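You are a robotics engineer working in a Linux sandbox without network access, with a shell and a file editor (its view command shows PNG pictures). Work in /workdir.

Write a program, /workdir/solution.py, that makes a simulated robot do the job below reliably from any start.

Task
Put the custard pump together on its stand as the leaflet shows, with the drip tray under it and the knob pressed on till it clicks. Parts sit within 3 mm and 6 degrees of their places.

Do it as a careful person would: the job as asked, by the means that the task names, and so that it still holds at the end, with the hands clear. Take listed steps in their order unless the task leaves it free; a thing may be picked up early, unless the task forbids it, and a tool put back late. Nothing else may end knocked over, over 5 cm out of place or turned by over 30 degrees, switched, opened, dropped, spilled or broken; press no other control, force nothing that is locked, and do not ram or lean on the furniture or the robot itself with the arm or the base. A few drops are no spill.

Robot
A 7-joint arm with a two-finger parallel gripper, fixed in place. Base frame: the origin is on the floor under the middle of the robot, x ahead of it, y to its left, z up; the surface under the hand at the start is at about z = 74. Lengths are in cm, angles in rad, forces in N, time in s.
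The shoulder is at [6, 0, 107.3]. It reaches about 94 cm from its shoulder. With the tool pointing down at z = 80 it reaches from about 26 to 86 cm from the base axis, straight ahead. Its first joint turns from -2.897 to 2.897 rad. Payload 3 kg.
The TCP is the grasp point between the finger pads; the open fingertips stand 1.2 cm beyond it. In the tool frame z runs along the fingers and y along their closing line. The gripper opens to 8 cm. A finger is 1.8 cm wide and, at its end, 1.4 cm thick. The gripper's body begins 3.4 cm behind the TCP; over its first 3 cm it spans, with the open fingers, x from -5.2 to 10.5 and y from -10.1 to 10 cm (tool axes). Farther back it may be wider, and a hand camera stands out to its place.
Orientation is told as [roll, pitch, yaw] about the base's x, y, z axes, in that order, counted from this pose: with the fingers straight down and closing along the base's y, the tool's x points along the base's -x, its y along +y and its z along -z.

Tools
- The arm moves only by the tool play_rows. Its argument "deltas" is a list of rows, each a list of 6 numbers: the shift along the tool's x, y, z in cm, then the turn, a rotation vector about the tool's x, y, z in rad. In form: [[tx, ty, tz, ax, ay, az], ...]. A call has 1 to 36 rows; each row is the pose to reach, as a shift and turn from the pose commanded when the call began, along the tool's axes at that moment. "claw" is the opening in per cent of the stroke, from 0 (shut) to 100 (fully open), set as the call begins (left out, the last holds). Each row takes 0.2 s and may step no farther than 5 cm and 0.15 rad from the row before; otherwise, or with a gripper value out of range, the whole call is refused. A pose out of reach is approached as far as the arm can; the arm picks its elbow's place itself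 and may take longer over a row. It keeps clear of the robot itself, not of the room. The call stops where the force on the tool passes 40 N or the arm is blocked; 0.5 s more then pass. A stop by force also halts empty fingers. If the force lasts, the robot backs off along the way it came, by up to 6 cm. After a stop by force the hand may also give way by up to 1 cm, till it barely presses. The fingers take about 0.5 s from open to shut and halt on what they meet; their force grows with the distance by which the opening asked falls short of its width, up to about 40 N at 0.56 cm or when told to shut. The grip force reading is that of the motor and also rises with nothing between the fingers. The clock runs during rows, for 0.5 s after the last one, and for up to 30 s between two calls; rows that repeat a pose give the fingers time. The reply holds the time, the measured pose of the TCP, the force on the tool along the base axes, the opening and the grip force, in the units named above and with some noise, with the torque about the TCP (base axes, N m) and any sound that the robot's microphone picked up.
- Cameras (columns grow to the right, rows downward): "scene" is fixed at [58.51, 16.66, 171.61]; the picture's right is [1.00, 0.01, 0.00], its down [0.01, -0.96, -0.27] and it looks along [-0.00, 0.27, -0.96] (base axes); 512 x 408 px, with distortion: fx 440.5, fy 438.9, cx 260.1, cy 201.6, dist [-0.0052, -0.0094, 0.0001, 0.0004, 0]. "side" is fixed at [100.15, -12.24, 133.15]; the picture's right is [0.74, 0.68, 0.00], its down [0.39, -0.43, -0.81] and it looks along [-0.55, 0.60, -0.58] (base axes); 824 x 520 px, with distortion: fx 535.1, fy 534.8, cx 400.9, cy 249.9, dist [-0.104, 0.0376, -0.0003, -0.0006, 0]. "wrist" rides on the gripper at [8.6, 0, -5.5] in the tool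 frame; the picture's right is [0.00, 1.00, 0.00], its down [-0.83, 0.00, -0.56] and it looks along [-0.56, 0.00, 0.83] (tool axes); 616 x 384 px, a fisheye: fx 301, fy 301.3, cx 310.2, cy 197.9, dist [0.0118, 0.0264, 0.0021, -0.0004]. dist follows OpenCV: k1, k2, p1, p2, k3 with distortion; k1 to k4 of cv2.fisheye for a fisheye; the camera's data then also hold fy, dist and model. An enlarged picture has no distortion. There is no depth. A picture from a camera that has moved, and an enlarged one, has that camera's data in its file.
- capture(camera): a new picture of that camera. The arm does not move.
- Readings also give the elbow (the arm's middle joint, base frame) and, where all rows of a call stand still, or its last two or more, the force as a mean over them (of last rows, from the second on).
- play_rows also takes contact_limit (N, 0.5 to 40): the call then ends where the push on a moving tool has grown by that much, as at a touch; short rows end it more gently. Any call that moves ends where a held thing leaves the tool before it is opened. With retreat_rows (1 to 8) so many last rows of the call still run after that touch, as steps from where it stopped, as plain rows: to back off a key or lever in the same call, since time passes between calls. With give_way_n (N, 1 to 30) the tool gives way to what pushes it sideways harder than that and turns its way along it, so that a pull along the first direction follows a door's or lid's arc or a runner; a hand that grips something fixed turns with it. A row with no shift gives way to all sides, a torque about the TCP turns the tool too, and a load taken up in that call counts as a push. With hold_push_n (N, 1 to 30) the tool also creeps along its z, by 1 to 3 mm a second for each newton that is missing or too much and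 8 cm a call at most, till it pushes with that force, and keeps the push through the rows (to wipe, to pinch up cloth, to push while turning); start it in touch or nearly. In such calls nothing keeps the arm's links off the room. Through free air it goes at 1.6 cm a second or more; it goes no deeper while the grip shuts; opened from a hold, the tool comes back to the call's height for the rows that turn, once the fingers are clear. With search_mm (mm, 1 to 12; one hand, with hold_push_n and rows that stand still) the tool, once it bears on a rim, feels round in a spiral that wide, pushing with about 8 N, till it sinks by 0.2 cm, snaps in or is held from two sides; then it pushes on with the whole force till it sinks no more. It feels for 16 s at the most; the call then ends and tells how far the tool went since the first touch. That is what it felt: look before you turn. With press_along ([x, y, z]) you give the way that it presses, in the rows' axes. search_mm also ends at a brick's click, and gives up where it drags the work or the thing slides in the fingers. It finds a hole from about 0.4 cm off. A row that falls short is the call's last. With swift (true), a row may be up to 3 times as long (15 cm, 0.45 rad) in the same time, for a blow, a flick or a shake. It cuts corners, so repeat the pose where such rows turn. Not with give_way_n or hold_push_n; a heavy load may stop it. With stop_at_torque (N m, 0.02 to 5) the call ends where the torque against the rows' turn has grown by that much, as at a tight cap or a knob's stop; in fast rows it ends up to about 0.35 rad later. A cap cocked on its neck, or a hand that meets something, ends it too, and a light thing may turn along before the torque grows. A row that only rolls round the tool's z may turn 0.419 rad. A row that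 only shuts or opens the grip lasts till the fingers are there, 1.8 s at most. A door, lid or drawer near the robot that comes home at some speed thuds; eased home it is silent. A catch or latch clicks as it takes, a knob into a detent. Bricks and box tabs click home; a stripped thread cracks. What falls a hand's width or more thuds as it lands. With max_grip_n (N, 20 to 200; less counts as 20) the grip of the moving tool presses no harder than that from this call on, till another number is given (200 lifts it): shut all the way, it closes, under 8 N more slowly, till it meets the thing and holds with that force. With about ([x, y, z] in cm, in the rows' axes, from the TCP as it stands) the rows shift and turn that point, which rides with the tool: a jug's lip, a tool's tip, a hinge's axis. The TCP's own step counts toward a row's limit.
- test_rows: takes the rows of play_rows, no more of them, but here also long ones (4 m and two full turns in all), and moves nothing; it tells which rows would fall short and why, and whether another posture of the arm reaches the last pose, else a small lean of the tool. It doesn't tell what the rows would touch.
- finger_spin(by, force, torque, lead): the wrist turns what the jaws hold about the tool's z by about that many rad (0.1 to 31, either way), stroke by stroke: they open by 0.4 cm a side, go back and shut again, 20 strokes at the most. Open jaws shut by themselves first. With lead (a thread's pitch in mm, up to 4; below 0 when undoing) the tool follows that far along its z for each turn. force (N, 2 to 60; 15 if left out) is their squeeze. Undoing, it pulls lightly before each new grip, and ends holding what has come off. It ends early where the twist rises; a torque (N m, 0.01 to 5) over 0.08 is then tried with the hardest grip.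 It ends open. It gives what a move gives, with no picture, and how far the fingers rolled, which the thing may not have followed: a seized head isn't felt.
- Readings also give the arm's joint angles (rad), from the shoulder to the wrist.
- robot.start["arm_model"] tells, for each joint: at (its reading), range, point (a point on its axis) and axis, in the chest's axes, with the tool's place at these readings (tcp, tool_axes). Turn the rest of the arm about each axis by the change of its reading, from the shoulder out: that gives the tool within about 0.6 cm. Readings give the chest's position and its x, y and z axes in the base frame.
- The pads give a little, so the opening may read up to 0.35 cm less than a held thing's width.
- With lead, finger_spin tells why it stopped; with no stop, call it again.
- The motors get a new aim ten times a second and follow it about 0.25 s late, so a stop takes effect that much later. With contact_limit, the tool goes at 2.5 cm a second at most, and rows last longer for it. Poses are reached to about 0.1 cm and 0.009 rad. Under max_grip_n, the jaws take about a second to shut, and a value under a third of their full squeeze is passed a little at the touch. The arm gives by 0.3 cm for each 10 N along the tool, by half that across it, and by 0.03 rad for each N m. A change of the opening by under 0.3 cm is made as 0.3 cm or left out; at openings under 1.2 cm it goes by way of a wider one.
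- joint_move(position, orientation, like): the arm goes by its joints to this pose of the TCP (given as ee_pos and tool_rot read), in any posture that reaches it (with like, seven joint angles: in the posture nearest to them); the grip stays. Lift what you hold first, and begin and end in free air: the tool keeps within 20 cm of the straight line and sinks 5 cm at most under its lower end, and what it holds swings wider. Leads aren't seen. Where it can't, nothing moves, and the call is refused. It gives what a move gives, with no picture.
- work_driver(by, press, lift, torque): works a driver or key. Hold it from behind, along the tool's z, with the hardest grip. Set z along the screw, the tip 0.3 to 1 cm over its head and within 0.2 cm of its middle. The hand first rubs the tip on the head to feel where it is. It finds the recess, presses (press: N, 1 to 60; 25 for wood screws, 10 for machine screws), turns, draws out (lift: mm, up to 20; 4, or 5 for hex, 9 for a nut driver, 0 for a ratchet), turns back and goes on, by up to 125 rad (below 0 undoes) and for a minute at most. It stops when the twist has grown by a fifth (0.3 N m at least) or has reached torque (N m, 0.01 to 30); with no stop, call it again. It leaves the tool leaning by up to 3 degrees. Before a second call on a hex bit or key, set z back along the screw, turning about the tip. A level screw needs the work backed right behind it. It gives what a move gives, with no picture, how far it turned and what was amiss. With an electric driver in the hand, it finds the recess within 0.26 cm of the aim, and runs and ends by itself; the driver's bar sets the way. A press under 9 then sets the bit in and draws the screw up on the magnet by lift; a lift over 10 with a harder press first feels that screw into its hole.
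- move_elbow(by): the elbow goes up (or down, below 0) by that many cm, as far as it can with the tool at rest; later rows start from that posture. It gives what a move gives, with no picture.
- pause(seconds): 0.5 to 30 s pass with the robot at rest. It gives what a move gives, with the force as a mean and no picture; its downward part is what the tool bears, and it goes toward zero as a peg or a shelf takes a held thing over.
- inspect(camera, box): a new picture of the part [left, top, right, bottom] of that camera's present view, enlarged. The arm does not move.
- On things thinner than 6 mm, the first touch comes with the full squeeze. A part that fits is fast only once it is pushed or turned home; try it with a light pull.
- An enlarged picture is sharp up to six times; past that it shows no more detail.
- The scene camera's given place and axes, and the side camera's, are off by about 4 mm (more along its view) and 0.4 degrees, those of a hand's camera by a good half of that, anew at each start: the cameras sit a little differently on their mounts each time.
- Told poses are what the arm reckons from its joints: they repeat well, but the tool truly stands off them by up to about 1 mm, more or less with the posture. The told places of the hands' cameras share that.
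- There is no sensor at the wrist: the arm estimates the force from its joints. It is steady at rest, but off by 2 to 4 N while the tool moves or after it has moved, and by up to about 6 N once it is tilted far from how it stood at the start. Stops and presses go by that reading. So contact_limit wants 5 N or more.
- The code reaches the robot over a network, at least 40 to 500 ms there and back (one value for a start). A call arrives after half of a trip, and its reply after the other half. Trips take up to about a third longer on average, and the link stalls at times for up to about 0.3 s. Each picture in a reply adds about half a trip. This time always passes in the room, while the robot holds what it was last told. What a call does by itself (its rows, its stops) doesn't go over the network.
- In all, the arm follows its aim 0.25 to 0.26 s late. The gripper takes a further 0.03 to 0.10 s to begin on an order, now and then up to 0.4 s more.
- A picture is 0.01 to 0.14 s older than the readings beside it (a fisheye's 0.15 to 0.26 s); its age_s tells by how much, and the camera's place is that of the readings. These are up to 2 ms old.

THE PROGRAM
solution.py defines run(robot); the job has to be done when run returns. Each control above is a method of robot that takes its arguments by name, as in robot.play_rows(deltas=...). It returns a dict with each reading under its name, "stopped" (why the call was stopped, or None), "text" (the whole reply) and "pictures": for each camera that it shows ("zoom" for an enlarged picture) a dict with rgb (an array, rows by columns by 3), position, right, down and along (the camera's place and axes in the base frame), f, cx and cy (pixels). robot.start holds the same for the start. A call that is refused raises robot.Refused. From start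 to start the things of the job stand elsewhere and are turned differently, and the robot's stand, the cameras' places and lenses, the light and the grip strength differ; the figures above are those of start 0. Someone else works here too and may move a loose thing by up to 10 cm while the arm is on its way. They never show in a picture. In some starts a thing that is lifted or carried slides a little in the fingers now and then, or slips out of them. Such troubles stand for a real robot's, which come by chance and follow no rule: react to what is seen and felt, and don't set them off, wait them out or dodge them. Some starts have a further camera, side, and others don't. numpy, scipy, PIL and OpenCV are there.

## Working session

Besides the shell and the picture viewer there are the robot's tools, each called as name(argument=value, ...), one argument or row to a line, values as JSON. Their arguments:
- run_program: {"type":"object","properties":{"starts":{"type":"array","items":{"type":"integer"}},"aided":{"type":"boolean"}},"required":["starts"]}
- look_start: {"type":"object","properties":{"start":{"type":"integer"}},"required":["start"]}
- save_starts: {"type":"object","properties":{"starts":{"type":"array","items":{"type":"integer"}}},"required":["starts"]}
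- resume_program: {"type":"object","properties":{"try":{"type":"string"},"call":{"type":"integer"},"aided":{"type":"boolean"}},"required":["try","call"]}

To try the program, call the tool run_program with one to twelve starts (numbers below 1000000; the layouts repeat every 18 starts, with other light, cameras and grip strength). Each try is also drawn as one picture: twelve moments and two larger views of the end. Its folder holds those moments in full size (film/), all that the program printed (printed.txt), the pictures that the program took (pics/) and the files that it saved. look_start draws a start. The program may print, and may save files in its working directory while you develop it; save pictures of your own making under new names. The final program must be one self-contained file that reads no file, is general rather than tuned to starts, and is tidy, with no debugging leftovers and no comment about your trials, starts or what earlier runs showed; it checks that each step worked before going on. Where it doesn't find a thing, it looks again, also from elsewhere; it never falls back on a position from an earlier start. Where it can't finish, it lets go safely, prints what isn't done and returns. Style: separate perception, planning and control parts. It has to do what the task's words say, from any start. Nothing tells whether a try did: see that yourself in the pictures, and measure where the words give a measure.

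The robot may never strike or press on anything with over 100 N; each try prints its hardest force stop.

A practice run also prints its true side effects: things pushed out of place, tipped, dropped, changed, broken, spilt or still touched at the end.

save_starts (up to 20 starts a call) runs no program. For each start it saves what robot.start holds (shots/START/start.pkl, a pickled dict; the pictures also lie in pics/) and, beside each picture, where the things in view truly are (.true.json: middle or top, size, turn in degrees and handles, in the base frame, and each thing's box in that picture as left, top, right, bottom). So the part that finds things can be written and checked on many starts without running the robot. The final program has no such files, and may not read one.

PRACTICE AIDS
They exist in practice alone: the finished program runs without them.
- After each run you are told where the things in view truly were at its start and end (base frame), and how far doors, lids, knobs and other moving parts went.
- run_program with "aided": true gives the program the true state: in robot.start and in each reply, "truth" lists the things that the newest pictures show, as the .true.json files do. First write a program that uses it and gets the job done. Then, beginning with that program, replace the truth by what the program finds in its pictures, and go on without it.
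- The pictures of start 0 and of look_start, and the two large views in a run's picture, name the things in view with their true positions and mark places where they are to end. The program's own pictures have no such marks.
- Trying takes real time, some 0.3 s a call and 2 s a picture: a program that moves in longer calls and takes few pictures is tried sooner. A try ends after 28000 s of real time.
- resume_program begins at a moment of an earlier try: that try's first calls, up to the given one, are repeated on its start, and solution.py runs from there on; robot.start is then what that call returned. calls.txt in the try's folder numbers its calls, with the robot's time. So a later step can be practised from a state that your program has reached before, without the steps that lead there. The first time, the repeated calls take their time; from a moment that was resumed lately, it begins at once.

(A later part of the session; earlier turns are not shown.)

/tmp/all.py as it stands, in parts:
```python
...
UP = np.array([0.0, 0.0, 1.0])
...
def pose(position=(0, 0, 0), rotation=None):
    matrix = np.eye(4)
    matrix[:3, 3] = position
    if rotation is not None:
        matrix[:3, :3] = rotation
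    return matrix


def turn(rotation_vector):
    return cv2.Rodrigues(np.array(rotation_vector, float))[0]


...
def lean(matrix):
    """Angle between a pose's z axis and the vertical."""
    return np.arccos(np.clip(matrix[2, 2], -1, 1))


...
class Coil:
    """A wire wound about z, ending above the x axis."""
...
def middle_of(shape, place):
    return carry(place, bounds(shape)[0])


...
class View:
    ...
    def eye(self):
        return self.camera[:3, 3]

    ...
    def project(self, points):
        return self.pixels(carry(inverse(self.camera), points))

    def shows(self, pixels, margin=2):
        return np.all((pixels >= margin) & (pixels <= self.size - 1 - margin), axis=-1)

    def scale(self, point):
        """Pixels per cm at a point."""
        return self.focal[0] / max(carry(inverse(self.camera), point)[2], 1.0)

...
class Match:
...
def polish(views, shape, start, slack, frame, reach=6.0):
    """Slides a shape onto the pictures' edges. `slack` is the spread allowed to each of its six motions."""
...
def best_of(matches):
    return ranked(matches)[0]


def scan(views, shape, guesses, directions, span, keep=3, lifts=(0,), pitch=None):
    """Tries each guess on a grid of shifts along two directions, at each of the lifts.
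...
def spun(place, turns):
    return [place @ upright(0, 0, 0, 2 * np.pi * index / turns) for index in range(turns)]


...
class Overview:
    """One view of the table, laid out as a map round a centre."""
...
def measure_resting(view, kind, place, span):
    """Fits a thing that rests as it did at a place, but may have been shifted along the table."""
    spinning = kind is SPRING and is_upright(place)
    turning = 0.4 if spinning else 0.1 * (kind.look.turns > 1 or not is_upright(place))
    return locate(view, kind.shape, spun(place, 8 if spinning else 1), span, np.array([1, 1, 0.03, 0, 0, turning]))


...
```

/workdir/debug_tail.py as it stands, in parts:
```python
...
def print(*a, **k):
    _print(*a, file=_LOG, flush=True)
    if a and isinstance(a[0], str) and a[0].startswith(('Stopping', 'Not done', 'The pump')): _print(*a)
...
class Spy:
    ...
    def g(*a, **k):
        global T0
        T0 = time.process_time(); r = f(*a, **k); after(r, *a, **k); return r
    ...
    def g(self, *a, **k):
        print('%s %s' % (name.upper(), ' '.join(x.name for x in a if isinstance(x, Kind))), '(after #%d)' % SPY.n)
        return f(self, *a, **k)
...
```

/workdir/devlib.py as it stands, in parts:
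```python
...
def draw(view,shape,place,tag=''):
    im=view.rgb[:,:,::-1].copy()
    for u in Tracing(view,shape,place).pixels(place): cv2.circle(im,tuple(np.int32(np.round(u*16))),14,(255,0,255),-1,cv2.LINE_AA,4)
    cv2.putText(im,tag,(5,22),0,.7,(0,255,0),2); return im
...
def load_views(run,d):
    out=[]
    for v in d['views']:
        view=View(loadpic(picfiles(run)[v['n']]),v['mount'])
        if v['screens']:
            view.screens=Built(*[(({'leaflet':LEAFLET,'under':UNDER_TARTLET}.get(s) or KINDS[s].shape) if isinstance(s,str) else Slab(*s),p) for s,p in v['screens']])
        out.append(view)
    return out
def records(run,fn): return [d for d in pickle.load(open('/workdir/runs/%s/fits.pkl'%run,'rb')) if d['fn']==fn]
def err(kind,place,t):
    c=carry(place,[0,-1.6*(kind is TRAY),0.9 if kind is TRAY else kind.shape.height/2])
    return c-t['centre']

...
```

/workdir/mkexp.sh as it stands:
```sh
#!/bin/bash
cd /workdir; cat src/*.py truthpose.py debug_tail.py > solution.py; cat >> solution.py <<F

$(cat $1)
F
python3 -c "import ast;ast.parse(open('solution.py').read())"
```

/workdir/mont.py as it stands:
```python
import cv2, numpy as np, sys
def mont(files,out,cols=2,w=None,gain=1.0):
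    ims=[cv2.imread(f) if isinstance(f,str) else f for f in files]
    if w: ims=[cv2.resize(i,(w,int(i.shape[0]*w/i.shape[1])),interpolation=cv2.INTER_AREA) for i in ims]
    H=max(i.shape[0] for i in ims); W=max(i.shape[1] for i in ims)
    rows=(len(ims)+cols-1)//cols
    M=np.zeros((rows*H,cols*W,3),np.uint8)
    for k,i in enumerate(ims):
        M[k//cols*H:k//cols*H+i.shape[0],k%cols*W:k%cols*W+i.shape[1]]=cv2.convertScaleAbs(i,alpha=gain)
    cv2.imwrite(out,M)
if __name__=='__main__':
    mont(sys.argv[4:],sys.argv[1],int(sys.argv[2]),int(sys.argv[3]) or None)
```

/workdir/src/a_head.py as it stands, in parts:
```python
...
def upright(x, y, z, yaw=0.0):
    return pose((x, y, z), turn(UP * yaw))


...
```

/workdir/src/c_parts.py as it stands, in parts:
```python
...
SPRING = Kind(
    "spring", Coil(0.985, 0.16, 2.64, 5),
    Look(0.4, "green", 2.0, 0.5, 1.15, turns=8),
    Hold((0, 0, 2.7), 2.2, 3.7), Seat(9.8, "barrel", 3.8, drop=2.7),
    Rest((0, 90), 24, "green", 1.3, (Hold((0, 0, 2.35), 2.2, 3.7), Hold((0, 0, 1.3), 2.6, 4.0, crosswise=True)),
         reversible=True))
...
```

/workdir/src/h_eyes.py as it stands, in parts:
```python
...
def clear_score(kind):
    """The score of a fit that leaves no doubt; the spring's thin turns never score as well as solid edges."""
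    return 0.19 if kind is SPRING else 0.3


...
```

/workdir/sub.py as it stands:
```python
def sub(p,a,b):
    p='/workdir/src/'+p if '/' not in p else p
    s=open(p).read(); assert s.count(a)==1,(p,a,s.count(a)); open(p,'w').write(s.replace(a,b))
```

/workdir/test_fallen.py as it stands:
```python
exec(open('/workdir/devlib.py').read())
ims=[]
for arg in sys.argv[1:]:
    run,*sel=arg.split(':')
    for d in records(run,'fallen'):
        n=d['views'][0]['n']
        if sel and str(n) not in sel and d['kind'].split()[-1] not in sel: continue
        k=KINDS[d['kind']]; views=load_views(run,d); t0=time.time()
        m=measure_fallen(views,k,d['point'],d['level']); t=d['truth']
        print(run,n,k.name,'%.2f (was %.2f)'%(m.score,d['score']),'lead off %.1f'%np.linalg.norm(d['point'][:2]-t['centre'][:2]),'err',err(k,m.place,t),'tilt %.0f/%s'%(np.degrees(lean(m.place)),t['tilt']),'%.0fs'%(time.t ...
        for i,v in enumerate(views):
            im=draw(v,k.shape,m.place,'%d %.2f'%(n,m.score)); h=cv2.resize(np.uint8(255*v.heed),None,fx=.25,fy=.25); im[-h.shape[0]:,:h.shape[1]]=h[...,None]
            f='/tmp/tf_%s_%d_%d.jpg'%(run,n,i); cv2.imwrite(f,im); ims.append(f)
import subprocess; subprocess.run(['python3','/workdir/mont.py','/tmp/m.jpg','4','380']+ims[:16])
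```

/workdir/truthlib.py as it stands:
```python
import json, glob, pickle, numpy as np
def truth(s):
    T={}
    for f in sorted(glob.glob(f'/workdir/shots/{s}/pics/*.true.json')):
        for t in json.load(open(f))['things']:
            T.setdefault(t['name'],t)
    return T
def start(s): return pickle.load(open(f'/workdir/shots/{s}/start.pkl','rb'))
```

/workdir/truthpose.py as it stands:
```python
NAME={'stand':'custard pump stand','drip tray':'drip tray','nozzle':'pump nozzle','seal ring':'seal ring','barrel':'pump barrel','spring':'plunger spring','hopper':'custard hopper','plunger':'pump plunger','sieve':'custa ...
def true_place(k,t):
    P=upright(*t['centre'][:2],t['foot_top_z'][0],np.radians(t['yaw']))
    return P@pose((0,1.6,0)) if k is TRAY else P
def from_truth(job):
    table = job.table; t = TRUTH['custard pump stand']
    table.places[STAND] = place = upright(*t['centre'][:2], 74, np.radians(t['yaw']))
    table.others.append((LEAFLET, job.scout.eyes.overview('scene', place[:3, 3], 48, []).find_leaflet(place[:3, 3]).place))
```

```bash
cd /workdir && sed -n 120,135p src/c_parts.py; cat > t_hand.py <<'E'
exec(open('/workdir/devlib.py').read())
import os
c0,e0=Coil.contains,Coil.edges
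M=np.array([1,-1,1.])
def mirror(on):
    if on:
        Coil.contains=lambda s,p:c0(s,p*M)
        Coil.edges=lambda s,eye,sp:tuple(a*M for a in e0(s,eye*M,sp))
    else: Coil.contains,Coil.edges=c0,e0
ims=[]
runs=[os.path.basename(os.path.dirname(f)) for f in sorted(glob.glob('/workdir/runs/0[456]*/fits.pkl'))][-int(sys.argv[1]):]
for run in runs:
    for d in records(run,'resting'):
        if 'spring' not in d['kind']: continue
        try: v=load_views(run,d)[0]
        except Exception as e: continue
        if v.eye[2]>110: continue
        out=[]
        for on in (0,1):
            mirror(on)
            m=measure_resting(v,SPRING,d['place'],0.5); out.append(m)
            f='/tmp/th_%s_%d_%d.jpg'%(run,d['views'][0]['n'],on); cv2.imwrite(f,draw(v,SPRING.shape,m.place,'%d %.2f'%(on,m.score))); ims.append(f)
        print(run,d['views'][0]['n'],'%.2f %.2f'%(out[0].score,out[1].score),[err(SPRING,m.place,d['truth']) for m in out] if d.get('truth') else '',flush=True)
import subprocess; subprocess.run(['python3','/workdir/mont.py','/tmp/m.jpg','4','380']+ims[:8])
E
python3 t_hand.py 14
```

```text
    Turned([(1.4, 0), (1.7, 0), (1.7, 5.15), (1.66, 5.2), (1.4, 5.2), (1.27, 5.06), (1.27, 0.14)],
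           smooth=(0, 3, 6)),
    Look(0.75, "dark", 5.1, 0.0, 1.25, 1.6),
    Hold((0, 0, 4.4), 3.35, 4.8), Seat(8.4, "nozzle", 1.4),
    Rest((0, 90), 20, "steel", 2.6, (Hold((0, 0, 3.8), 3.35, 4.8), Hold((0, 0, 2.6), 5.15, 6.4, crosswise=True)),
         reversible=True))
SPRING = Kind(
    "spring", Coil(0.985, 0.16, 2.64, 5),
    Look(0.4, "green", 2.0, 0.5, 1.15, turns=8),
    Hold((0, 0, 2.7), 2.2, 3.7), Seat(9.8, "barrel", 3.8, drop=2.7),
    Rest((0, 90), 24, "green", 1.3, (Hold((0, 0, 2.35), 2.2, 3.7), Hold((0, 0, 1.3), 2.6, 4.0, crosswise=True)),
         reversible=True))
HOPPER = Kind(
    "hopper",
    Turned([(1.9, 0), (2.2, 0), (2.2, 2.0), (5.3, 4.6), (5.3, 7.2), (5.12, 7.2), (5.05, 7.13), (5.05, 4.85),
            (1.3, 1.8), (1.3, 1.4), (1.76, 1.4), (1.76, 0.14)], smooth=(0, 5, 9, 10, 11)),
065_start103 53 0.31 0.27 [array([ 0.22, -0.06,  0.02]), array([ 0.24, -0.05,  0.01])]
```

```bash
cd /workdir && python3 t_hand.py 60
```

```text
046_start86 189 0.25 0.22 [array([-0.01,  0.03, -0.05]), array([-0.12,  0.1 , -0.04])]
046_start86 222 0.31 0.27 [array([-0.03,  0.05,  0.01]), array([-0.01,  0.06,  0.  ])]
065_start103 53 0.31 0.27 [array([ 0.22, -0.06,  0.02]), array([ 0.24, -0.05,  0.01])]
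```

View /tmp/m.jpg

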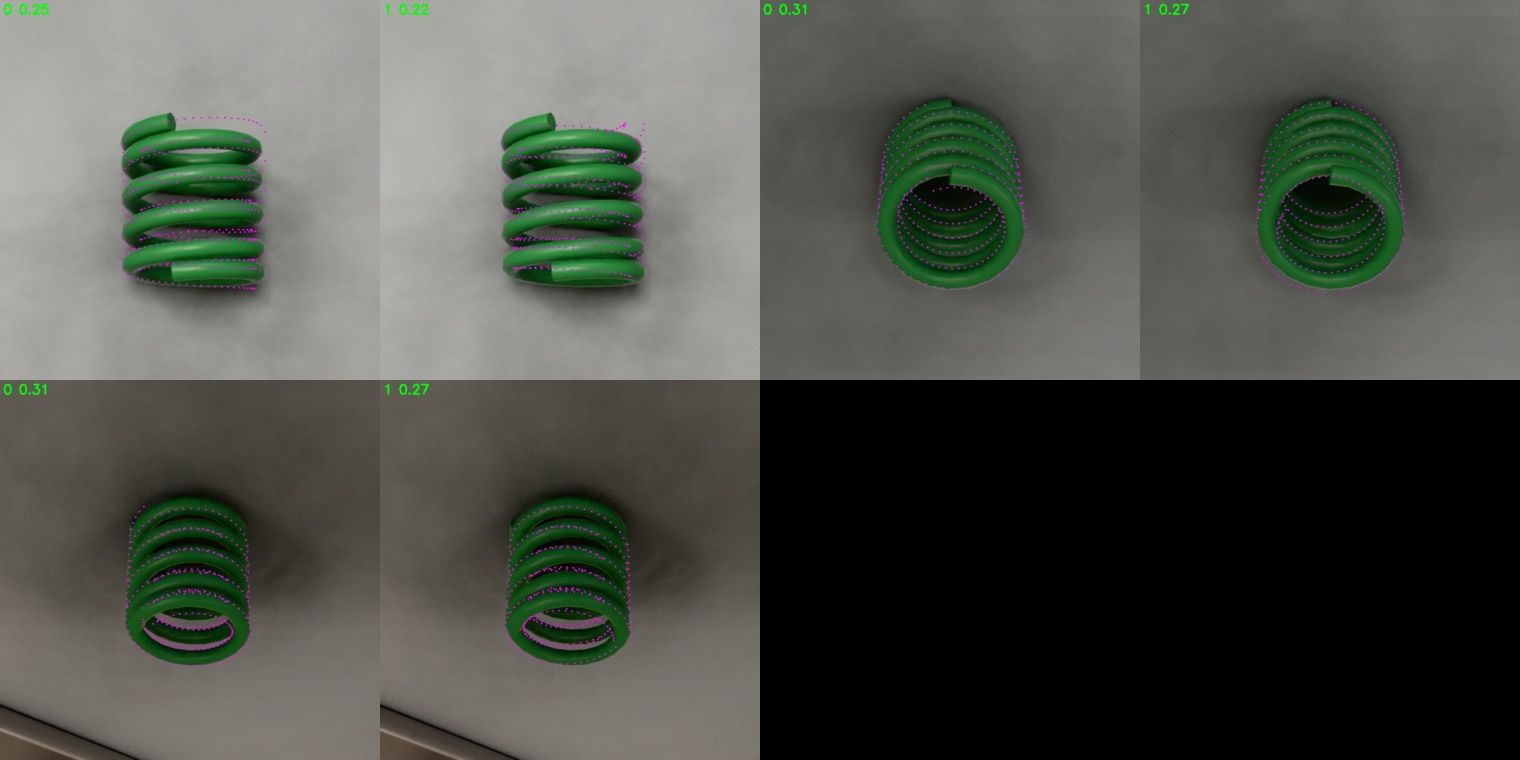

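```bash
cd /workdir && python3 test_fallen.py 065_start103:182:218 046_start86:179; cat src/i_scout.py
```

```text
065_start103 182 spring 0.16 (was 0.03) lead off 1.1 err [-0.01  0.11  0.  ] tilt 100/90 68s
065_start103 218 spring 0.14 (was 0.03) lead off 1.1 err [-0.01 -0.19 -0.07] tilt 77/90 65s
046_start86 179 spring 0.20 (was 0.19) lead off 0.1 err [-0.06  0.01 -0.05] tilt 93/90 25s


# ======================================================================================
# Perception: keeping the record of the table true
# ======================================================================================

class Search:
    """Leads to a missing part as (likeness, point), the points looked at so far and the best fit there."""

    def __init__(self, hints, nooks):
        self.hints, self.leads, self.tried, self.best = hints, hints + nooks, [], Match(None, 0.0)

    def add(self, leads):
        """Takes up the best of some leads; they count for less the farther they are from where the part was."""
        def weighed(likeness, point):
            away = min((np.linalg.norm(point - hint) for _, hint in self.hints), default=0.0)
            return likeness / (1 + (away / 18) ** 2), point

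        self.leads += sorted((weighed(*lead) for lead in leads), key=lambda lead: -lead[0])[:3]

    def next_point(self):
        fresh = [lead for lead in self.leads if all(np.linalg.norm(lead[1] - point) > 2.0 for point in self.tried)]
        if not fresh:
            return None
        self.tried.append(max(fresh, key=lambda lead: lead[0])[1])
        return self.tried[-1]


class Scout:
    """Takes the arm where the cameras can see, and writes what they show into the table's record."""

    def __init__(self, robot, arm):
        self.arm, self.eyes = arm, Eyes(robot, arm)
        self.table = Table(TABLE_LEVEL, {}, [], [])
        self.examined, self.missed, self.regrips = set(), {}, Counter()
        self.calibrated = False

    def solids(self, without):
        """What may hide a thing from the hand camera."""
        load = self.arm.load
        held = [] if load is None or load.kind is without else [(load.kind.shape, self.arm.tool @ load.place)]
        return self.table.solids([without]) + held

    def find_stand(self):
        """Finds the stand and the leaflet behind it, if need be after turning the arm aside."""
        azimuth, radius, height, *rest = to_polar(self.arm.aim)
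        for aside in (0, -0.5, 0.5):
            if aside:
                self.arm.swing([from_polar([azimuth + aside, min(radius, 38), max(height, TABLE_LEVEL + 32), *rest])])
            for camera in self.eyes.fixed:
                lens = self.eyes.lens(camera)
                middle = lens.eye + lens.camera[:3, 2] * (TABLE_LEVEL - lens.eye[2]) / lens.camera[2, 2]
                place = self.eyes.find(camera, self.eyes.overview(camera, middle, 55, []), STAND)
                if place is not None:
                    leaflet = self.eyes.overview(camera, place[:3, 3], 48, []).find_leaflet(place[:3, 3])
                    self.table.places[STAND] = place
                    self.table.others.append((LEAFLET, leaflet.place))
                    return
        raise Impasse("the stand is not to be seen")

    def viewpoints(self):
        """Brings the arm to one place after another, and names the cameras to look with from each."""
        for tool in parking_poses(self.table, self.eyes.lens("scene").eye):
            self.arm.travel(self.table, tool)
            yield self.eyes.fixed
        for tool in lookouts(self.table):
            self.arm.travel(self.table, tool)
            yield ["wrist"]

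    def survey(self, doubtful=None):
        """Finds the loose parts. A doubtful one, or one that stands nowhere, is looked at closely."""
        table = self.table
        self.examined.discard(doubtful)
        found = {kind for kind in table.places if kind is STAND or kind in table.fitted
                 or kind in self.examined or kind in STEPS and kind is not doubtful and table.on_pump(kind)}
        searches = {kind: Search(table.hints(kind), table.nooks()) for kind in STEPS if kind not in found}
        for count, cameras in enumerate(self.viewpoints()):
            if self.arm.opening < STROKE:
                self.arm.set_opening(STROKE)
            if count == 0:
                self.follow_stand()
            for camera in cameras:
                if any(kind not in found for kind in STEPS):
                    self.look_over(camera, found, searches, doubtful)
            for kind, search in searches.items():
                if kind not in found and (count or kind is doubtful) and self.follow_leads(kind, search):
                    self.note_examined(kind, search, found)
            if all(kind in found for kind in STEPS):
                break
        for kind, search in searches.items():
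            if kind not in found and search.best.score > 0.75 * clear_score(kind):
                self.note_examined(kind, search, found)
            elif kind not in found and kind is not table.next_part() and kind in table.places and table.on_pump(kind):
                raise Impasse(f"the {kind.name} was on the pump and cannot be made out")
        table.places = {kind: place for kind, place in table.places.items() if kind in found}
        table.note_ground()

    def note_examined(self, kind, search, found):
        self.table.places[kind] = search.best.place
        self.examined.add(kind)
        found.add(kind)

    def follow_stand(self):
        """Notes where the stand is now, if it has been moved."""
        before = self.table.places[STAND]
        place = self.eyes.find("scene", self.eyes.overview("scene", before[:3, 3], 30, []), STAND, before)
        if place is not None and gap(place, before)[1] < np.pi / 2:
            self.table.move_stand(place)

    def look_over(self, camera, found, searches, doubtful):
        """Adds what stands in one camera's picture to the things found, and leads to the searches."""
        table = self.table
        solids = [(kind.shape, place) for kind, place in table.places.items() if kind in found and kind is not RING]
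        overview = self.eyes.overview(camera, table.centre(), 46, solids + table.others)
        for kind in FINDING_ORDER:
            if kind is HOLDER and len(table.others) == 1:
                self.note_tartlets(overview)
            if kind in found:
                continue
            pocketed = kind is PLUNGER and HOLDER in found
            place = self.eyes.find_in_holder(camera, table.places[HOLDER]) if pocketed else None
            if place is not None:
                table.places[HOLDER] = place @ pose(-POCKET)
            else:
                place = self.eyes.find(camera, overview, kind, table.places.get(kind))
            if place is not None and kind is doubtful:
                searches[kind].leads.append((1.0, place[:3, 3]))
            elif place is not None:
                table.places[kind] = place
                found.add(kind)
                if kind is not RING:
                    overview.cover(kind.shape, place)
        earlier = self.eyes.lens(camera) if camera in self.eyes.fixed else None
        for kind, search in searches.items():
            if kind not in found:
                search.add([lead for lead in overview.strays(kind, Built(*solids), earlier) if table.may_hold(lead[1])])

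    def note_tartlets(self, overview):
        for match in overview.find(TARTLET, 6):
            if match.score > TARTLET.look.least:
                self.table.others += [(TARTLET.shape, match.place), (UNDER_TARTLET, match.place)]
                overview.cover(TARTLET.shape, match.place)

    def follow_leads(self, kind, search):
        """Examines the two best leads; True once a fit leaves no doubt, or little while other leads came to nothing."""
        for _ in range(2):
            if (point := search.next_point()) is not None:
                search.best = best_of([search.best, self.examine(kind, point)])
            if search.best.score > clear_score(kind) * max(1.05 - 0.08 * len(search.tried), 0.75):
                return True
        return False

    def examine(self, kind, point):
        """Looks from two sides for a part that may rest in any way near a point."""
        table, views = self.table.doubting(kind), []
        reach = np.linalg.norm(skeleton(kind.shape) - kind.rest.anchor * UP, axis=1).max() + 3
        for tool in viewing_poses(table, kind, point, self.arm.opening, self.eyes.hand_lens):
            self.arm.travel(table, tool)
            views.append(self.eyes.zoom("wrist", [point + UP], reach, table.solids()))
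        return measure_fallen(views, kind, point, table.level) if views else Match(None, 0.0)

    def calibrate(self):
        """Finds the hand camera's mount from views of a big round part from several sides."""
        table = self.table
        plans = {kind: calibration_poses(table, kind) for kind in (LID, SIEVE) if kind in table.places}
        if not plans:
            raise Trouble("neither the lid nor the sieve is to be seen")
        kind = min(plans, key=lambda kind: sum(min(choice.cost, 20) for choice in plans[kind]))
        views, places = [], [table.places[kind]]
        for choice in plans[kind]:
            if choice.tools is not None:
                self.arm.travel(table, choice.tools[0])
                views.append(self.eyes.close("wrist", kind.shape, places[-1], 1.8, self.solids(kind)))
                match = locate(views[-1], kind.shape, places[-1:], 1.8, np.array([1, 1, 0.3, 0, 0, 0]))
                if match.score < 0.2:
                    raise Trouble(f"the {kind.name} is not where it was")
                places.append(match.place)
        self.eyes.mounts["wrist"], place, disagreement = calibrate(views, kind.shape, places[1:], table.level)
        if disagreement > 0.25:
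            self.eyes.mounts["wrist"] = np.eye(4)
            raise Trouble(f"the views of the {kind.name} do not agree")
        shift = (place - table.places[kind])[:3, 3]
        self.eyes.realign("scene", shift)
        table.shift(shift)
        self.calibrated = True

    def fit_resting(self, kind, span):
        place = self.table.places[kind]
        view = self.eyes.close("wrist", kind.shape, place, span + 0.4, self.solids(kind))
        return measure_resting(view, kind, place, span)

    def look_at(self, kind):
        """Measures a loose part from where the hand is."""
        match = self.fit_resting(kind, 1.2)
        if match.score < clear_score(kind) * (0.5 if kind in self.examined else 1):
            raise Trouble(f"the {kind.name} is not as it was")
        self.table.places[kind] = match.place

    def check_neighbours(self, measured):
        """Makes sure that nothing has been moved round a thing just measured. No place is doubted twice."""
        view = self.eyes.whole("wrist")
        for kind, place in self.table.without(measured).places.items():
            if kind in self.table.fitted or (kind in self.missed and same_place(kind, place, self.missed[kind])):
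                continue
            view.screens = Built(*self.solids(kind), *finger_screens(self.arm.width, self.arm.tool))
            if is_gone(view, kind, place):
                self.missed[kind] = place
                self.examined.discard(kind)
                raise Trouble(f"the {kind.name} is not where it was")

    def measure_base(self, kind):
        """Measures what a part goes on. If that is not in its place, it no longer counts as fitted."""
        table, base = self.table, self.table.base_of(kind)
        if base is PLUNGER:
            view = self.eyes.zoom("wrist", [table.mouth(kind), table.mouth(kind) - 4 * UP], 2.0, self.solids(base))
            match = measure_rod(view, table.places[base])
        else:
            match = self.fit_resting(base, 1.2 if base is STAND else 0.6)
        if match.score < 0.15:
            if base in table.fitted:
                del table.fitted[table.fitted.index(base):]
            raise Trouble(f"the {base.name} is not where it was")
        if base is STAND:
            table.move_stand(match.place)
        else:
            table.places[base] = match.place

    def check_load(self):
        """Makes sure that the part is in the hand, and notes where if it has slid.

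        Only the fingers' opening tells of a part behind the stand's arm, of the black knob in the hand's shadow
        and of a lid that hangs by its skirt.
        """
        load, tool = self.arm.load, self.arm.tool
        view = self.eyes.close("wrist", load.kind.shape, tool @ load.place, 1.5)
        stand = Built((STAND.shape, self.table.places[STAND]))
        screened = hidden(carry(tool, [PAD_PIVOT * UP]), view.eye, stand, 10.0).all()
        load.lost = load.hold.squeeze_to > 0 and not screened and not ring_is_near(view, tool @ load.place)
        if not self.arm.holding():
            raise Trouble(f"the {load.kind.name} has slipped out of the fingers")
        if screened:
            return
        match = measure_held(view, load, tool)
        seen = Match(inverse(tool) @ match.place, match.score)
        least = (0.12 if load.seen is None else 0.45 * load.seen.score) / (1 + self.regrips[load.kind])
        only_felt = load.kind is KNOB or (load.kind is LID and load.hold.point != LID.hold.point)
        if seen.score < least and not only_felt:
            self.regrips[load.kind] += 1
            raise Trouble(f"the {load.kind.name} is not in the fingers as it should be")
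        if load.seen is None:
            load.seen = seen
        elif np.any(np.greater(gap(load.seen.place, seen.place), (0.15, 0.025))):
            load.place, load.seen = seen.place @ inverse(load.seen.place) @ load.place, seen

    def seated(self, kind):
        """Looks whether a part is home, and if so notes it there."""
        table, seat = self.table, self.table.seat(kind)
        if kind is SPRING:
            barrel = table.places[BARREL]
            home = spring_is_in(self.eyes.close("wrist", BARREL.shape, barrel, 1.0), barrel)
        else:
            match = measure_seated(self.eyes.close("wrist", kind.shape, seat, 1.5, self.solids(kind)), kind, seat)
            home = (match.score > (0.2 if kind in (SIEVE, LID) else 0.28) and gap(match.place, seat)[0] < 0.3
                    and lean(match.place) < (0.16 if kind is PLUNGER else 0.06))
            seat = match.place if kind is PLUNGER else seat
        if home:
            table.places[kind] = seat
        return home
```

View /tmp/m.jpg

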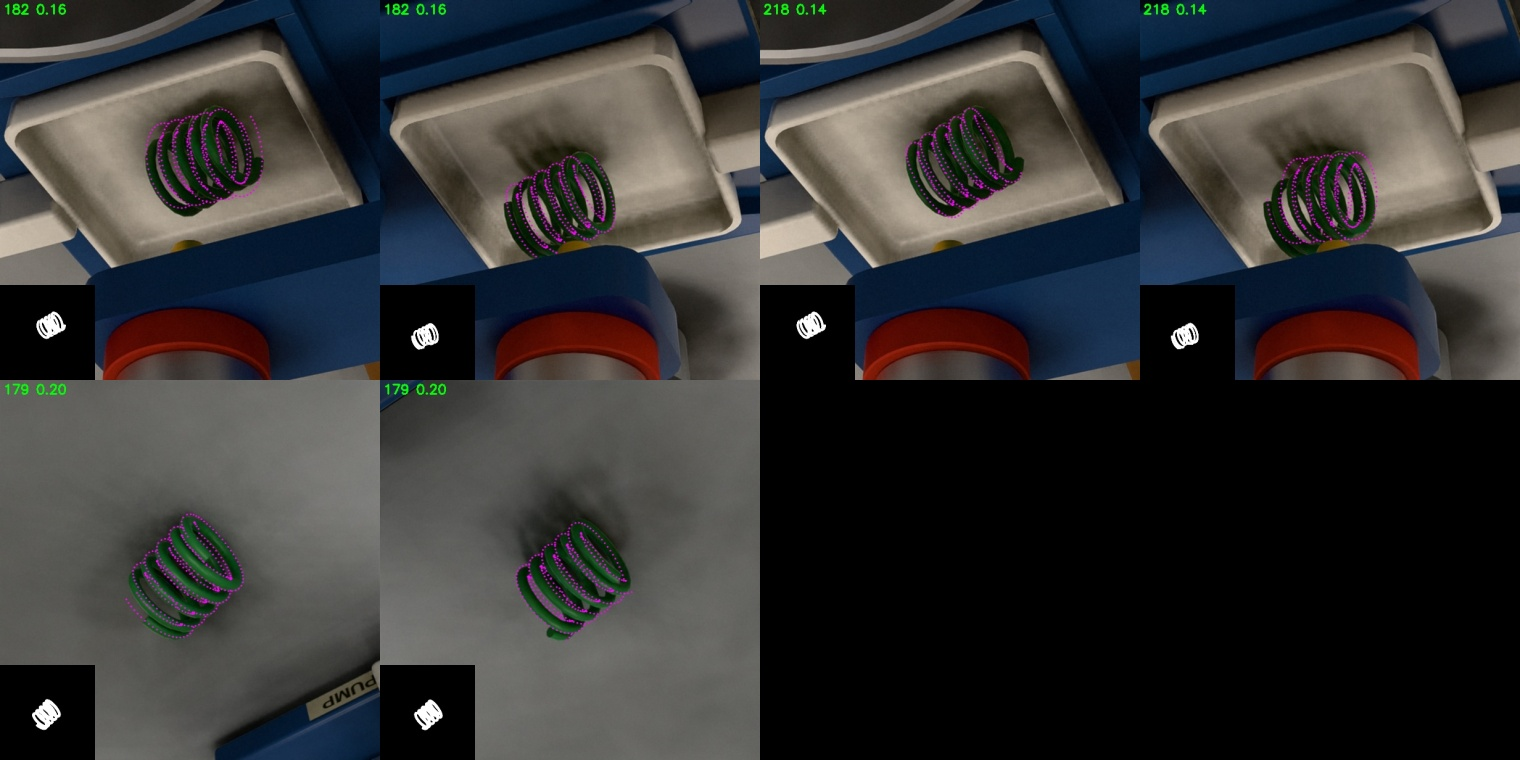

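```bash
cd /workdir && cat > t_hand2.py <<'E'
exec(open('/workdir/devlib.py').read())
c0,e0=Coil.contains,Coil.edges
M=np.array([1,-1,1.])
def mirror(on):
    if on:
        Coil.contains=lambda s,p:c0(s,p*M)
        Coil.edges=lambda s,eye,sp:tuple(a*M for a in e0(s,eye*M,sp))
    else: Coil.contains,Coil.edges=c0,e0
ims=[]
for run,n in (('065_start103',182),('046_start86',179)):
    d=[d for d in records(run,'fallen') if d['views'][0]['n']==n][0]
    print(d['truth'])
    views=load_views(run,d); c=np.array(d['truth']['centre'])
    for v in views: v.heed = Overview(v, c, 6).colours['green']
    for on in (0,1):
        mirror(on)
        guesses=[g@pose(-1.32*UP) for yaw in np.arange(0,np.pi,0.06) for g in spun(pose(c,turn([0,0,yaw])@turn([0,np.pi/2,0])),12)]
        t0=time.time()
        found,_=scan(views,SPRING.shape,guesses,np.eye(3)[:2],0.3,10,(-0.1,0,0.1),0.1)
        m=best_of(polish(views,SPRING.shape,f.place,np.array([.1,.1,.1,.03,.03,.3]),f.place@pose(1.3*UP)) for f in found)
        print(run,on,'%.2f'%m.score,err(SPRING,m.place,d['truth']),np.degrees(lean(m.place)),m.place[:3,2],time.time()-t0)
        for i,v in enumerate(views):
            im=draw(v,SPRING.shape,m.place); u=np.int32(v.project(c)); r=int(2.4*v.scale(c))
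            f='/tmp/th_%s_%d_%d.jpg'%(run,on,i); cv2.imwrite(f,im[max(u[1]-r,0):u[1]+r,max(u[0]-r,0):u[0]+r]); ims.append(f)
import subprocess; subprocess.run(['python3','/workdir/mont.py','/tmp/m.jpg','4','380']+ims[:8])
E
python3 t_hand2.py
```

```text
{'name': 'plunger spring', 'centre': [64.6, 32.1, 77.0], 'size': [2.3, 2.2, 2.6], 'yaw': -22.0, 'tilt': 90, 'foot_top_z': [75.9, 78.1]}
065_start103 0 0.21 [-0.08 -0.16  0.07] 89.3129552655681 [0.24 0.97 0.01] 23.38884425163269
065_start103 1 0.21 [-0.08 -0.11 -0.11] 89.44647704550832 [0.23 0.97 0.01] 23.15488028526306
{'name': 'plunger spring', 'centre': [52.6, 35.2, 75.1], 'size': [2.3, 2.2, 2.6], 'yaw': -118.0, 'tilt': 90, 'foot_top_z': [73.7, 76.5]}
046_start86 0 0.21 [-0.   -0.01 -0.11] 90.02110578978481 [-0.87  0.48 -0.  ] 20.29849648475647
046_start86 1 0.17 [ 0.02 -0.   -0.11] 90.21843851492936 [-0.91  0.42 -0.  ] 19.125709533691406
```

View /tmp/m.jpg

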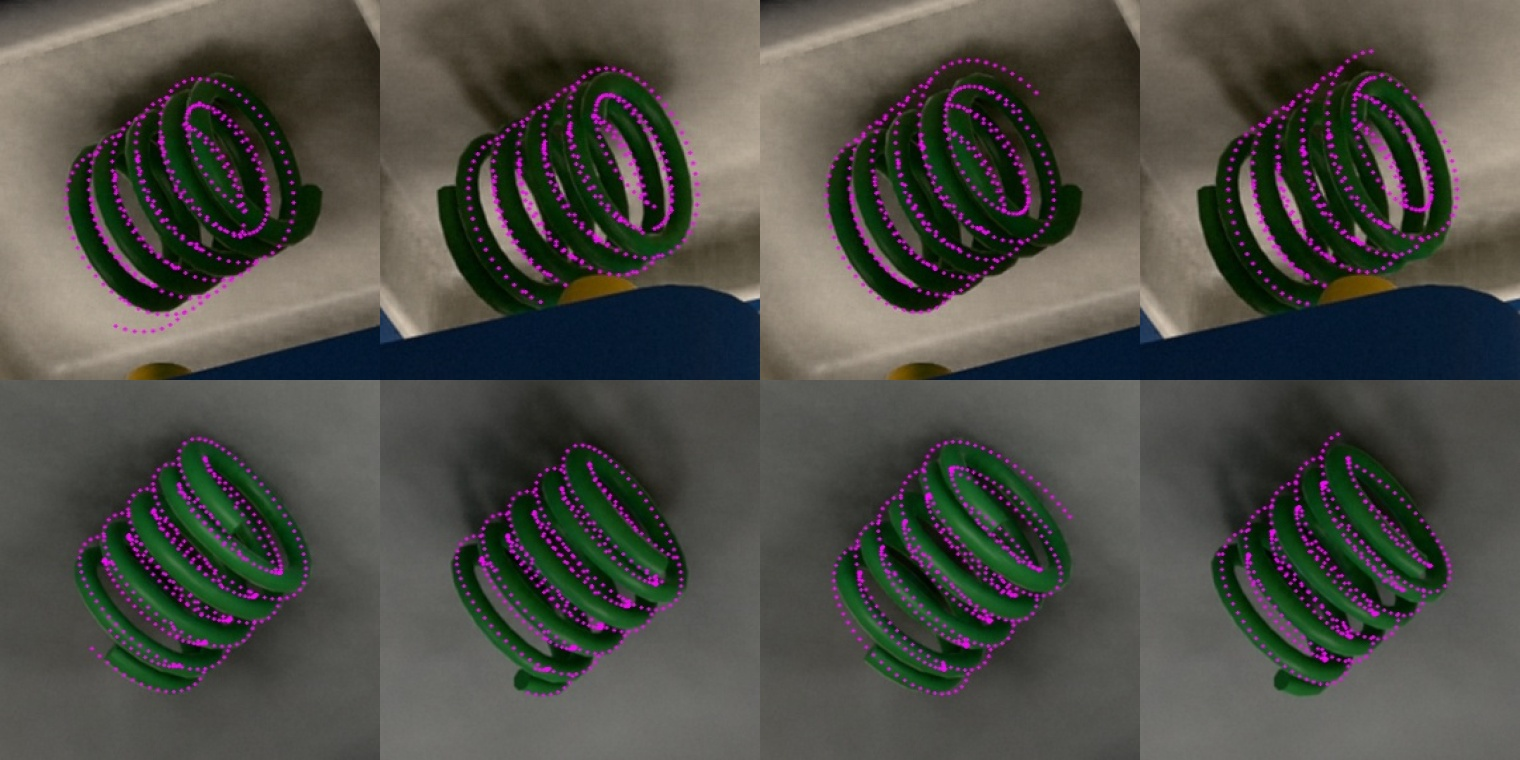

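```bash
cd /workdir && cp src_062/h_eyes.py src/h_eyes.py && sed -n 1,30p src/a_head.py && grep -n "def resting" -A14 src/*.py && python3 - <<'E'
from sub import sub
sub('h_eyes.py','''    if kind is SPRING:
        return best_of(polish(views, kind.shape, start, np.array([0.1, 0.1, 0.15, 0.02, 0.02, 0.4]), start)
                       for start in spun(place, 8))
    return Match(place, found[0].score)
''','''    return measure_turns(views, place) if kind is SPRING else Match(place, found[0].score)


def measure_turns(views, place):
    """Fits the spring's turns at a rough place, or else lying any way round where its colour shows."""
    def fitted(starts):
        return [polish(views, SPRING.shape, start, np.array([0.1, 0.1, 0.15, 0.02, 0.02, 0.4]), start)
                for start in starts]

    best = best_of(fitted(spun(place, 8)))
    if best.score > clear_score(SPRING) or min(view.heed.max() for view in views) < 0.5:
        return best
    rough, spots = middle_of(SPRING.shape, place), [ndimage.center_of_mass(view.heed >= 0.5)[::-1] for view in views]
    middle = least_squares(lambda at: np.r_[np.ravel([view.project(at) for view in views]) - np.ravel(spots),
                                            at - rough], rough).x
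    lying = [upright(*middle, yaw) @ pose(rotation=turn([0, np.pi / 2, 0])) @ pose(-SPRING.rest.anchor * UP)
             for yaw in np.arange(0, np.pi, 0.1)]
    found, _ = scan(views, SPRING.shape, [guess for spot in lying for guess in spun(spot, 6)], np.eye(3)[:2], 0.3,
                    keep=10, lifts=(-0.2, -0.1, 0, 0.1, 0.2), pitch=0.1)
    return best_of([best, *fitted(match.place for match in found)])
''')
E
python3 test_fallen.py 065_start103 046_start86:spring 2>&1 | tail -30
```

```text
"""Assembles the custard pump on its stand. Lengths are in cm, angles in rad, forces in N."""

import itertools
from collections import Counter
from dataclasses import dataclass, replace
from functools import cache

import cv2
import numpy as np
from scipy.optimize import least_squares
from scipy.spatial.transform import Rotation

UP = np.array([0.0, 0.0, 1.0])
DOWNWARD = np.diag([-1.0, 1.0, -1.0])


class Trouble(Exception):
    """A step did not work out; the message says what was seen or felt, the weight how much patience it uses up."""

    def __init__(self, message, weight=1):
        super().__init__(message)
        self.weight = weight


class Impasse(Exception):
    """The job cannot be finished."""


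# ======================================================================================
# Poses (4 x 4 matrices)
src/c_parts.py:191:def resting(kind, point, angle, yaw):
src/c_parts.py-192-    """The place of a part that rests at a point, anchor over it, with its axis leaning by an angle toward yaw."""
src/c_parts.py-193-    place = pose(rotation=turn(yaw * UP) @ turn([0, angle, 0])) @ pose(-kind.rest.anchor * UP)
src/c_parts.py-194-    return shifted(place, point - (lowest(kind.shape, place) if angle else place[2, 3]) * UP)
src/c_parts.py-195-
src/c_parts.py-196-
src/c_parts.py-197-def ends(kind, place):
src/c_parts.py-198-    """A part's place, and the same room filled the other way up if both its ends are alike."""
src/c_parts.py-199-    return [place, place @ pose(kind.shape.height * UP, turn([np.pi, 0, 0]))] if kind.rest.reversible else [place]
src/c_parts.py-200-
src/c_parts.py-201-
src/c_parts.py-202-def squared(place, direction):
src/c_parts.py-203-    """A round part's place, spun about its axis so that its y comes nearest to a direction."""
src/c_parts.py-204-    return place @ upright(0, 0, 0, heading(direction @ place[:3, :3]) - np.pi / 2)
065_start103 174 spring -0.00 (was -0.00) lead off 7.0 err [1.62 1.85 0.26] tilt 57/90 32s
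Traceback (most recent call last):
  File "/workdir/test_fallen.py", line 9, in <module>
    m=measure_fallen(views,k,d['point'],d['level']); t=d['truth']
  File "/tmp/all.py", line 1354, in measure_fallen
    return measure_turns(views, place) if kind is SPRING else Match(place, found[0].score)
           ~~~~~~~~~~~~~^^^^^^^^^^^^^^
  File "/tmp/all.py", line 1366, in measure_turns
    rough, spots = middle_of(SPRING.shape, place), [ndimage.center_of_mass(view.heed >= 0.5)[::-1] for view in views]
                                                    ^^^^^^^
NameError: name 'ndimage' is not defined
```

```bash
cd /workdir && python3 - <<'E'
from sub import sub
sub('h_eyes.py','''    rough, spots = middle_of(SPRING.shape, place), [ndimage.center_of_mass(view.heed >= 0.5)[::-1] for view in views]
    middle = least_squares(lambda at: np.r_[np.ravel([view.project(at) for view in views]) - np.ravel(spots),
                                            at - rough], rough).x
''','''    rough = middle_of(SPRING.shape, place)
    spots = np.array([np.argwhere(view.heed >= 0.5).mean(axis=0)[::-1] for view in views])
    middle = least_squares(lambda at: np.append([view.project(at) for view in views] - spots, at - rough), rough).x
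''')
E
python3 test_fallen.py 065_start103:182:218 046_start86:spring 2>&1 | tail -30
```

```text
065_start103 182 spring 0.21 (was 0.03) lead off 1.1 err [-0.08 -0.09  0.07] tilt 90/90 34s
065_start103 218 spring 0.20 (was 0.03) lead off 1.1 err [-0.08 -0.1   0.03] tilt 90/90 35s
046_start86 53 spring 0.00 (was 0.00) lead off 13.6 err [ 0.35 10.16 11.71] tilt 62/90 25s
046_start86 57 spring 0.00 (was 0.00) lead off 13.6 err [-0.44 12.04 13.14] tilt 61/90 19s
046_start86 179 spring 0.20 (was 0.19) lead off 0.1 err [-0.03  0.02 -0.09] tilt 90/90 28s
046_start86 217 spring 0.27 (was 0.27) lead off 0.1 err [-0.02  0.02  0.01] tilt 1/0 11s
```

View /tmp/m.jpg

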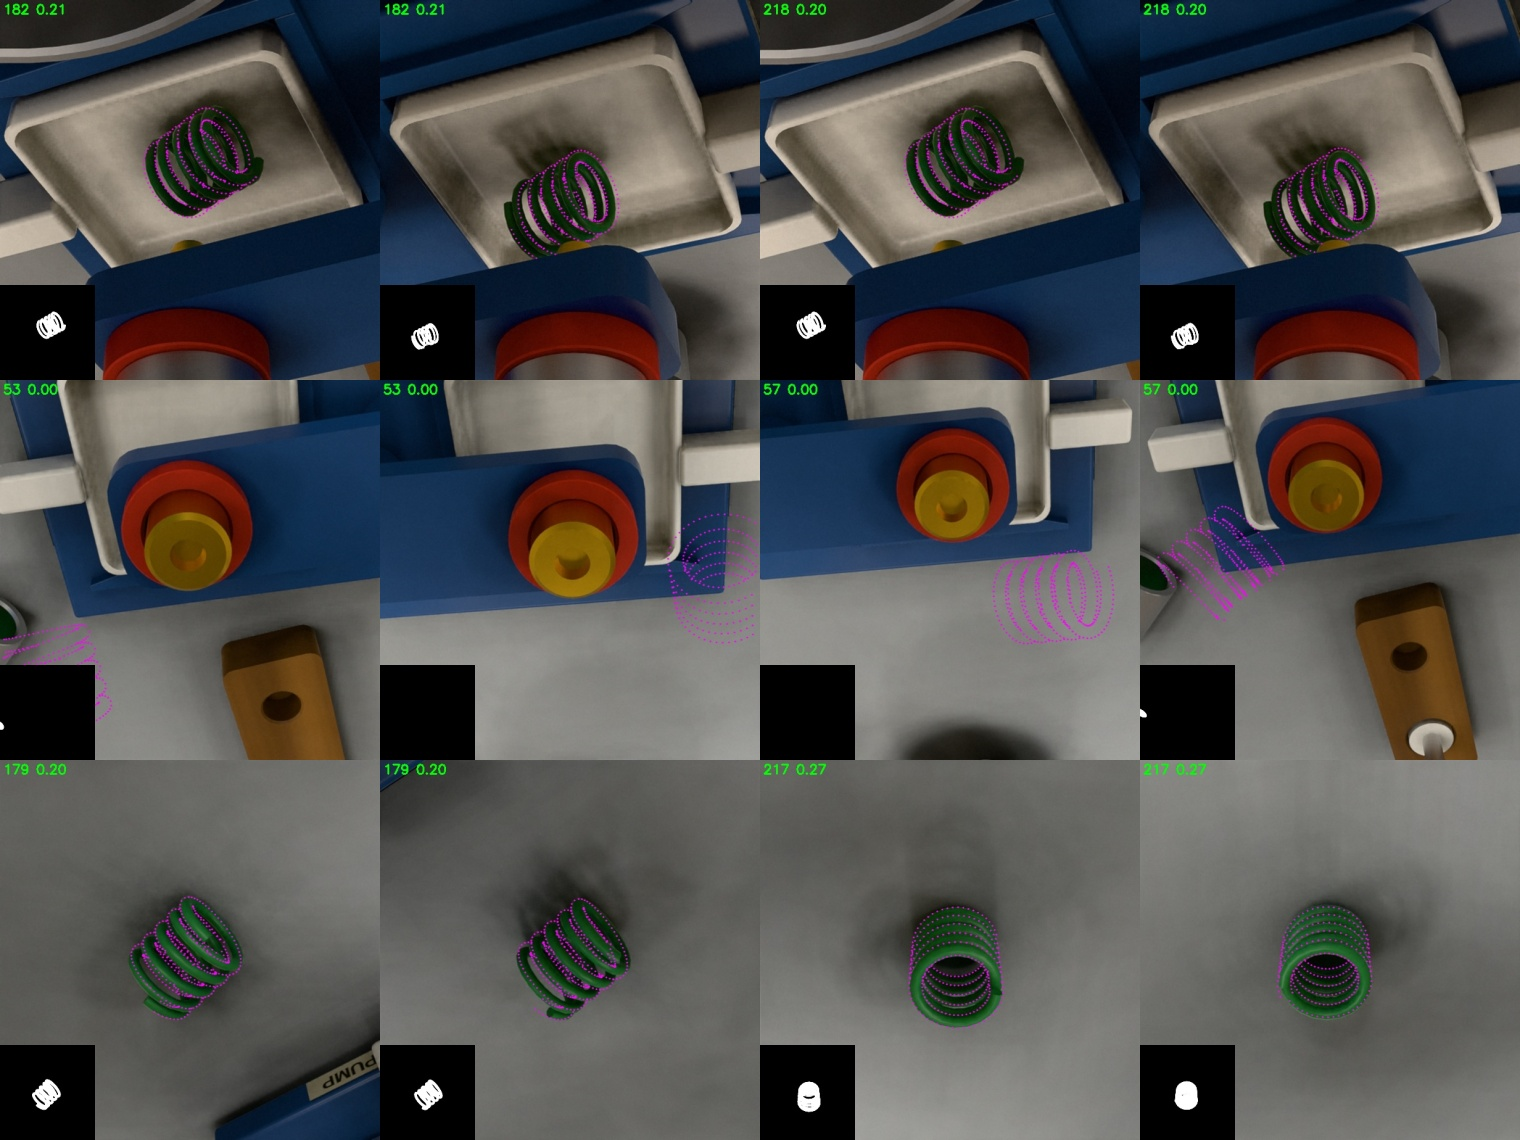

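```bash
cd /workdir && ./mkexp.sh exp_intray.py
```

```text
(no output)
```

run_program(
  starts=[98,101,103],
  aided=true,
)

```text
start 98: the program ran to its end; ended at 711 s after 325 calls; force stops 0; side effects: none; picture: runs/066_start98/film.png
truly, at the start (base frame, cm): custard pump stand middle [59.7, 38.1, 77.8], turned -45.0 degrees; drip tray middle [56.8, 14.1, 74.9], turned 67.0 degrees; pump nozzle middle [45.4, 30.4, 76.4], turned 136.0 degrees; seal ring middle [64.2, 26.8, 74.4], turned -94.0 degrees; pump barrel middle [74.4, 12.3, 76.6], turned -113.0 degrees; plunger spring middle [41.4, 24.8, 75.3], turned -23.0 degrees; custard hopper middle [46.1, 56.9, 77.6], turned 119.0 degrees; pump plunger middle [77.6, 31.7, 80.1], turned -49.0 degrees; custard sieve middle [29.6, 51.3, 75.0], turned 17.0 degrees; hopper lid middle [37.9, 39.5, 75.3], turned -40.0 degrees; plunger knob middle [82.6, 26.1, 75.3], turned -80.0 degrees
truly, at the end (base frame, cm): custard pump stand middle [59.7, 38.1, 77.8], turned -45.0 degrees; drip tray middle [57.1, 35.6, 76.4], turned -45.0 degrees; pump nozzle middle [58.3, 36.6, 81.4], turned -78.0 degrees; seal ring middle [64.2, 26.8, 74.4], turned -94.0 degrees; pump barrel middle [74.4, 12.3, 76.6], turned -113.0 degrees; plunger spring middle [41.4, 24.8, 75.3], turned -23.0 degrees; custard hopper middle [46.1, 56.9, 77.6], turned 119.0 degrees; pump plunger middle [77.6, 31.7, 80.1], turned -49.0 degrees; custard sieve middle [29.6, 51.3, 75.0], turned 17.0 degrees; hopper lid middle [37.9, 39.5, 75.3], turned -40.0 degrees; plunger knob middle [82.6, 26.1, 75.3], turned -80.0 degrees; pump parts holder middle [75.8, 33.8, 75.1], turned -49.0 degrees; custard pump leaflet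 middle [83.1, 47.3, 87.3], turned -45.0 degrees; tartlet middle [85.7, 10.0, 75.5], turned -125.0 degrees; tartlet middle [79.8, 4.1, 75.5], turned -175.0 degrees; narrow tray middle [82.7, 7.1, 74.4], turned -45.0 degrees
Stopping: test over.
The pump nozzle ['drip tray', 'nozzle']

start 101: the program ran to its end; ended at 824 s after 345 calls; force stops 0; side effects: none; picture: runs/066_start101/film.png
truly, at the start (base frame, cm): custard pump stand middle [53.4, 35.1, 77.8], turned -49.0 degrees; drip tray middle [42.7, 22.3, 74.9], turned -170.0 degrees; pump nozzle middle [74.5, 21.8, 76.4], turned -16.0 degrees; seal ring middle [51.9, 5.4, 74.4], turned 144.0 degrees; pump barrel middle [56.6, 9.7, 76.6], turned 7.0 degrees; plunger spring middle [62.5, 14.6, 75.3], turned 110.0 degrees; custard hopper middle [43.3, 45.7, 77.6], turned -43.0 degrees; pump plunger middle [71.3, 26.3, 80.1], turned -35.0 degrees; custard sieve middle [36.3, 61.7, 75.0], turned -101.0 degrees; hopper lid middle [24.2, 41.5, 75.3], turned -153.0 degrees; plunger knob middle [64.6, 5.5, 75.3], turned -139.0 degrees
truly, at the end (base frame, cm): custard pump stand middle [53.4, 35.1, 77.8], turned -49.0 degrees; drip tray middle [50.8, 32.8, 76.4], turned -48.0 degrees; pump nozzle middle [52.0, 33.8, 81.4], turned 83.0 degrees; seal ring middle [51.9, 5.4, 74.4], turned 144.0 degrees; pump barrel middle [56.6, 9.7, 76.6], turned 7.0 degrees; plunger spring middle [62.5, 14.6, 75.3], turned 110.0 degrees; custard hopper middle [43.3, 45.7, 77.6], turned -43.0 degrees; pump plunger middle [71.3, 26.3, 80.1], turned -35.0 degrees; custard sieve middle [36.3, 61.7, 75.0], turned -101.0 degrees; hopper lid middle [24.2, 41.5, 75.3], turned -153.0 degrees;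 plunger knob middle [64.6, 5.5, 75.3], turned -139.0 degrees; pump parts holder middle [69.0, 27.9, 75.1], turned -35.0 degrees; custard pump leaflet middle [74.6, 51.7, 87.3], turned -33.0 degrees
Stopping: test over.
The pump nozzle ['drip tray', 'nozzle']

start 103: the program ran to its end; ended at 1173 s after 470 calls; force stops 0; side effects: none; picture: runs/066_start103/film.png
truly, at the start (base frame, cm): custard pump stand middle [66.0, 32.5, 77.8], turned -40.0 degrees; drip tray middle [63.0, 10.4, 74.9], turned 15.0 degrees; pump nozzle middle [85.7, 27.7, 76.4], turned -125.0 degrees; seal ring middle [85.1, 8.8, 74.4], turned 25.0 degrees; pump barrel middle [76.1, 12.8, 76.6], turned 105.0 degrees; plunger spring middle [72.3, 1.5, 75.3], turned -107.0 degrees; custard hopper middle [55.6, 42.6, 77.6], turned -50.0 degrees; pump plunger middle [79.9, 22.0, 80.1], turned -46.0 degrees; custard sieve middle [49.0, 55.6, 75.0], turned -119.0 degrees; hopper lid middle [37.5, 32.9, 75.3], turned -56.0 degrees; plunger knob middle [51.0, 24.6, 75.3], turned 149.0 degrees
truly, at the end (base frame, cm): custard pump stand middle [66.0, 32.5, 77.8], turned -40.0 degrees; drip tray middle [63.7, 29.8, 76.4], turned -40.0 degrees; pump nozzle middle [64.6, 31.0, 81.4], turned -120.0 degrees; seal ring middle [64.7, 31.0, 82.0], turned 140.0 degrees; pump barrel middle [64.7, 31.1, 85.0], turned 105.0 degrees; plunger spring middle [64.6, 31.0, 85.1], turned -68.0 degrees; custard hopper middle [60.8, 49.1, 77.6], turned -48.0 degrees; pump plunger middle [79.9, 22.0, 80.1], turned -46.0 degrees; custard sieve middle [49.0, 55.6, 75.0], turned -119.0 degrees; hopper lid middle [37.5, 32.9, 75.3], turned -56.0 degrees; plunger knob middle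 [51.0, 24.6, 75.3], turned 149.0 degrees; pump parts holder middle [78.0, 24.0, 75.1], turned -46.0 degrees; custard pump leaflet middle [84.3, 50.5, 87.3], turned -39.0 degrees
Stopping: test over.
The pump spring ['nozzle', 'seal ring', 'barrel', 'drip tray', 'spring']
```

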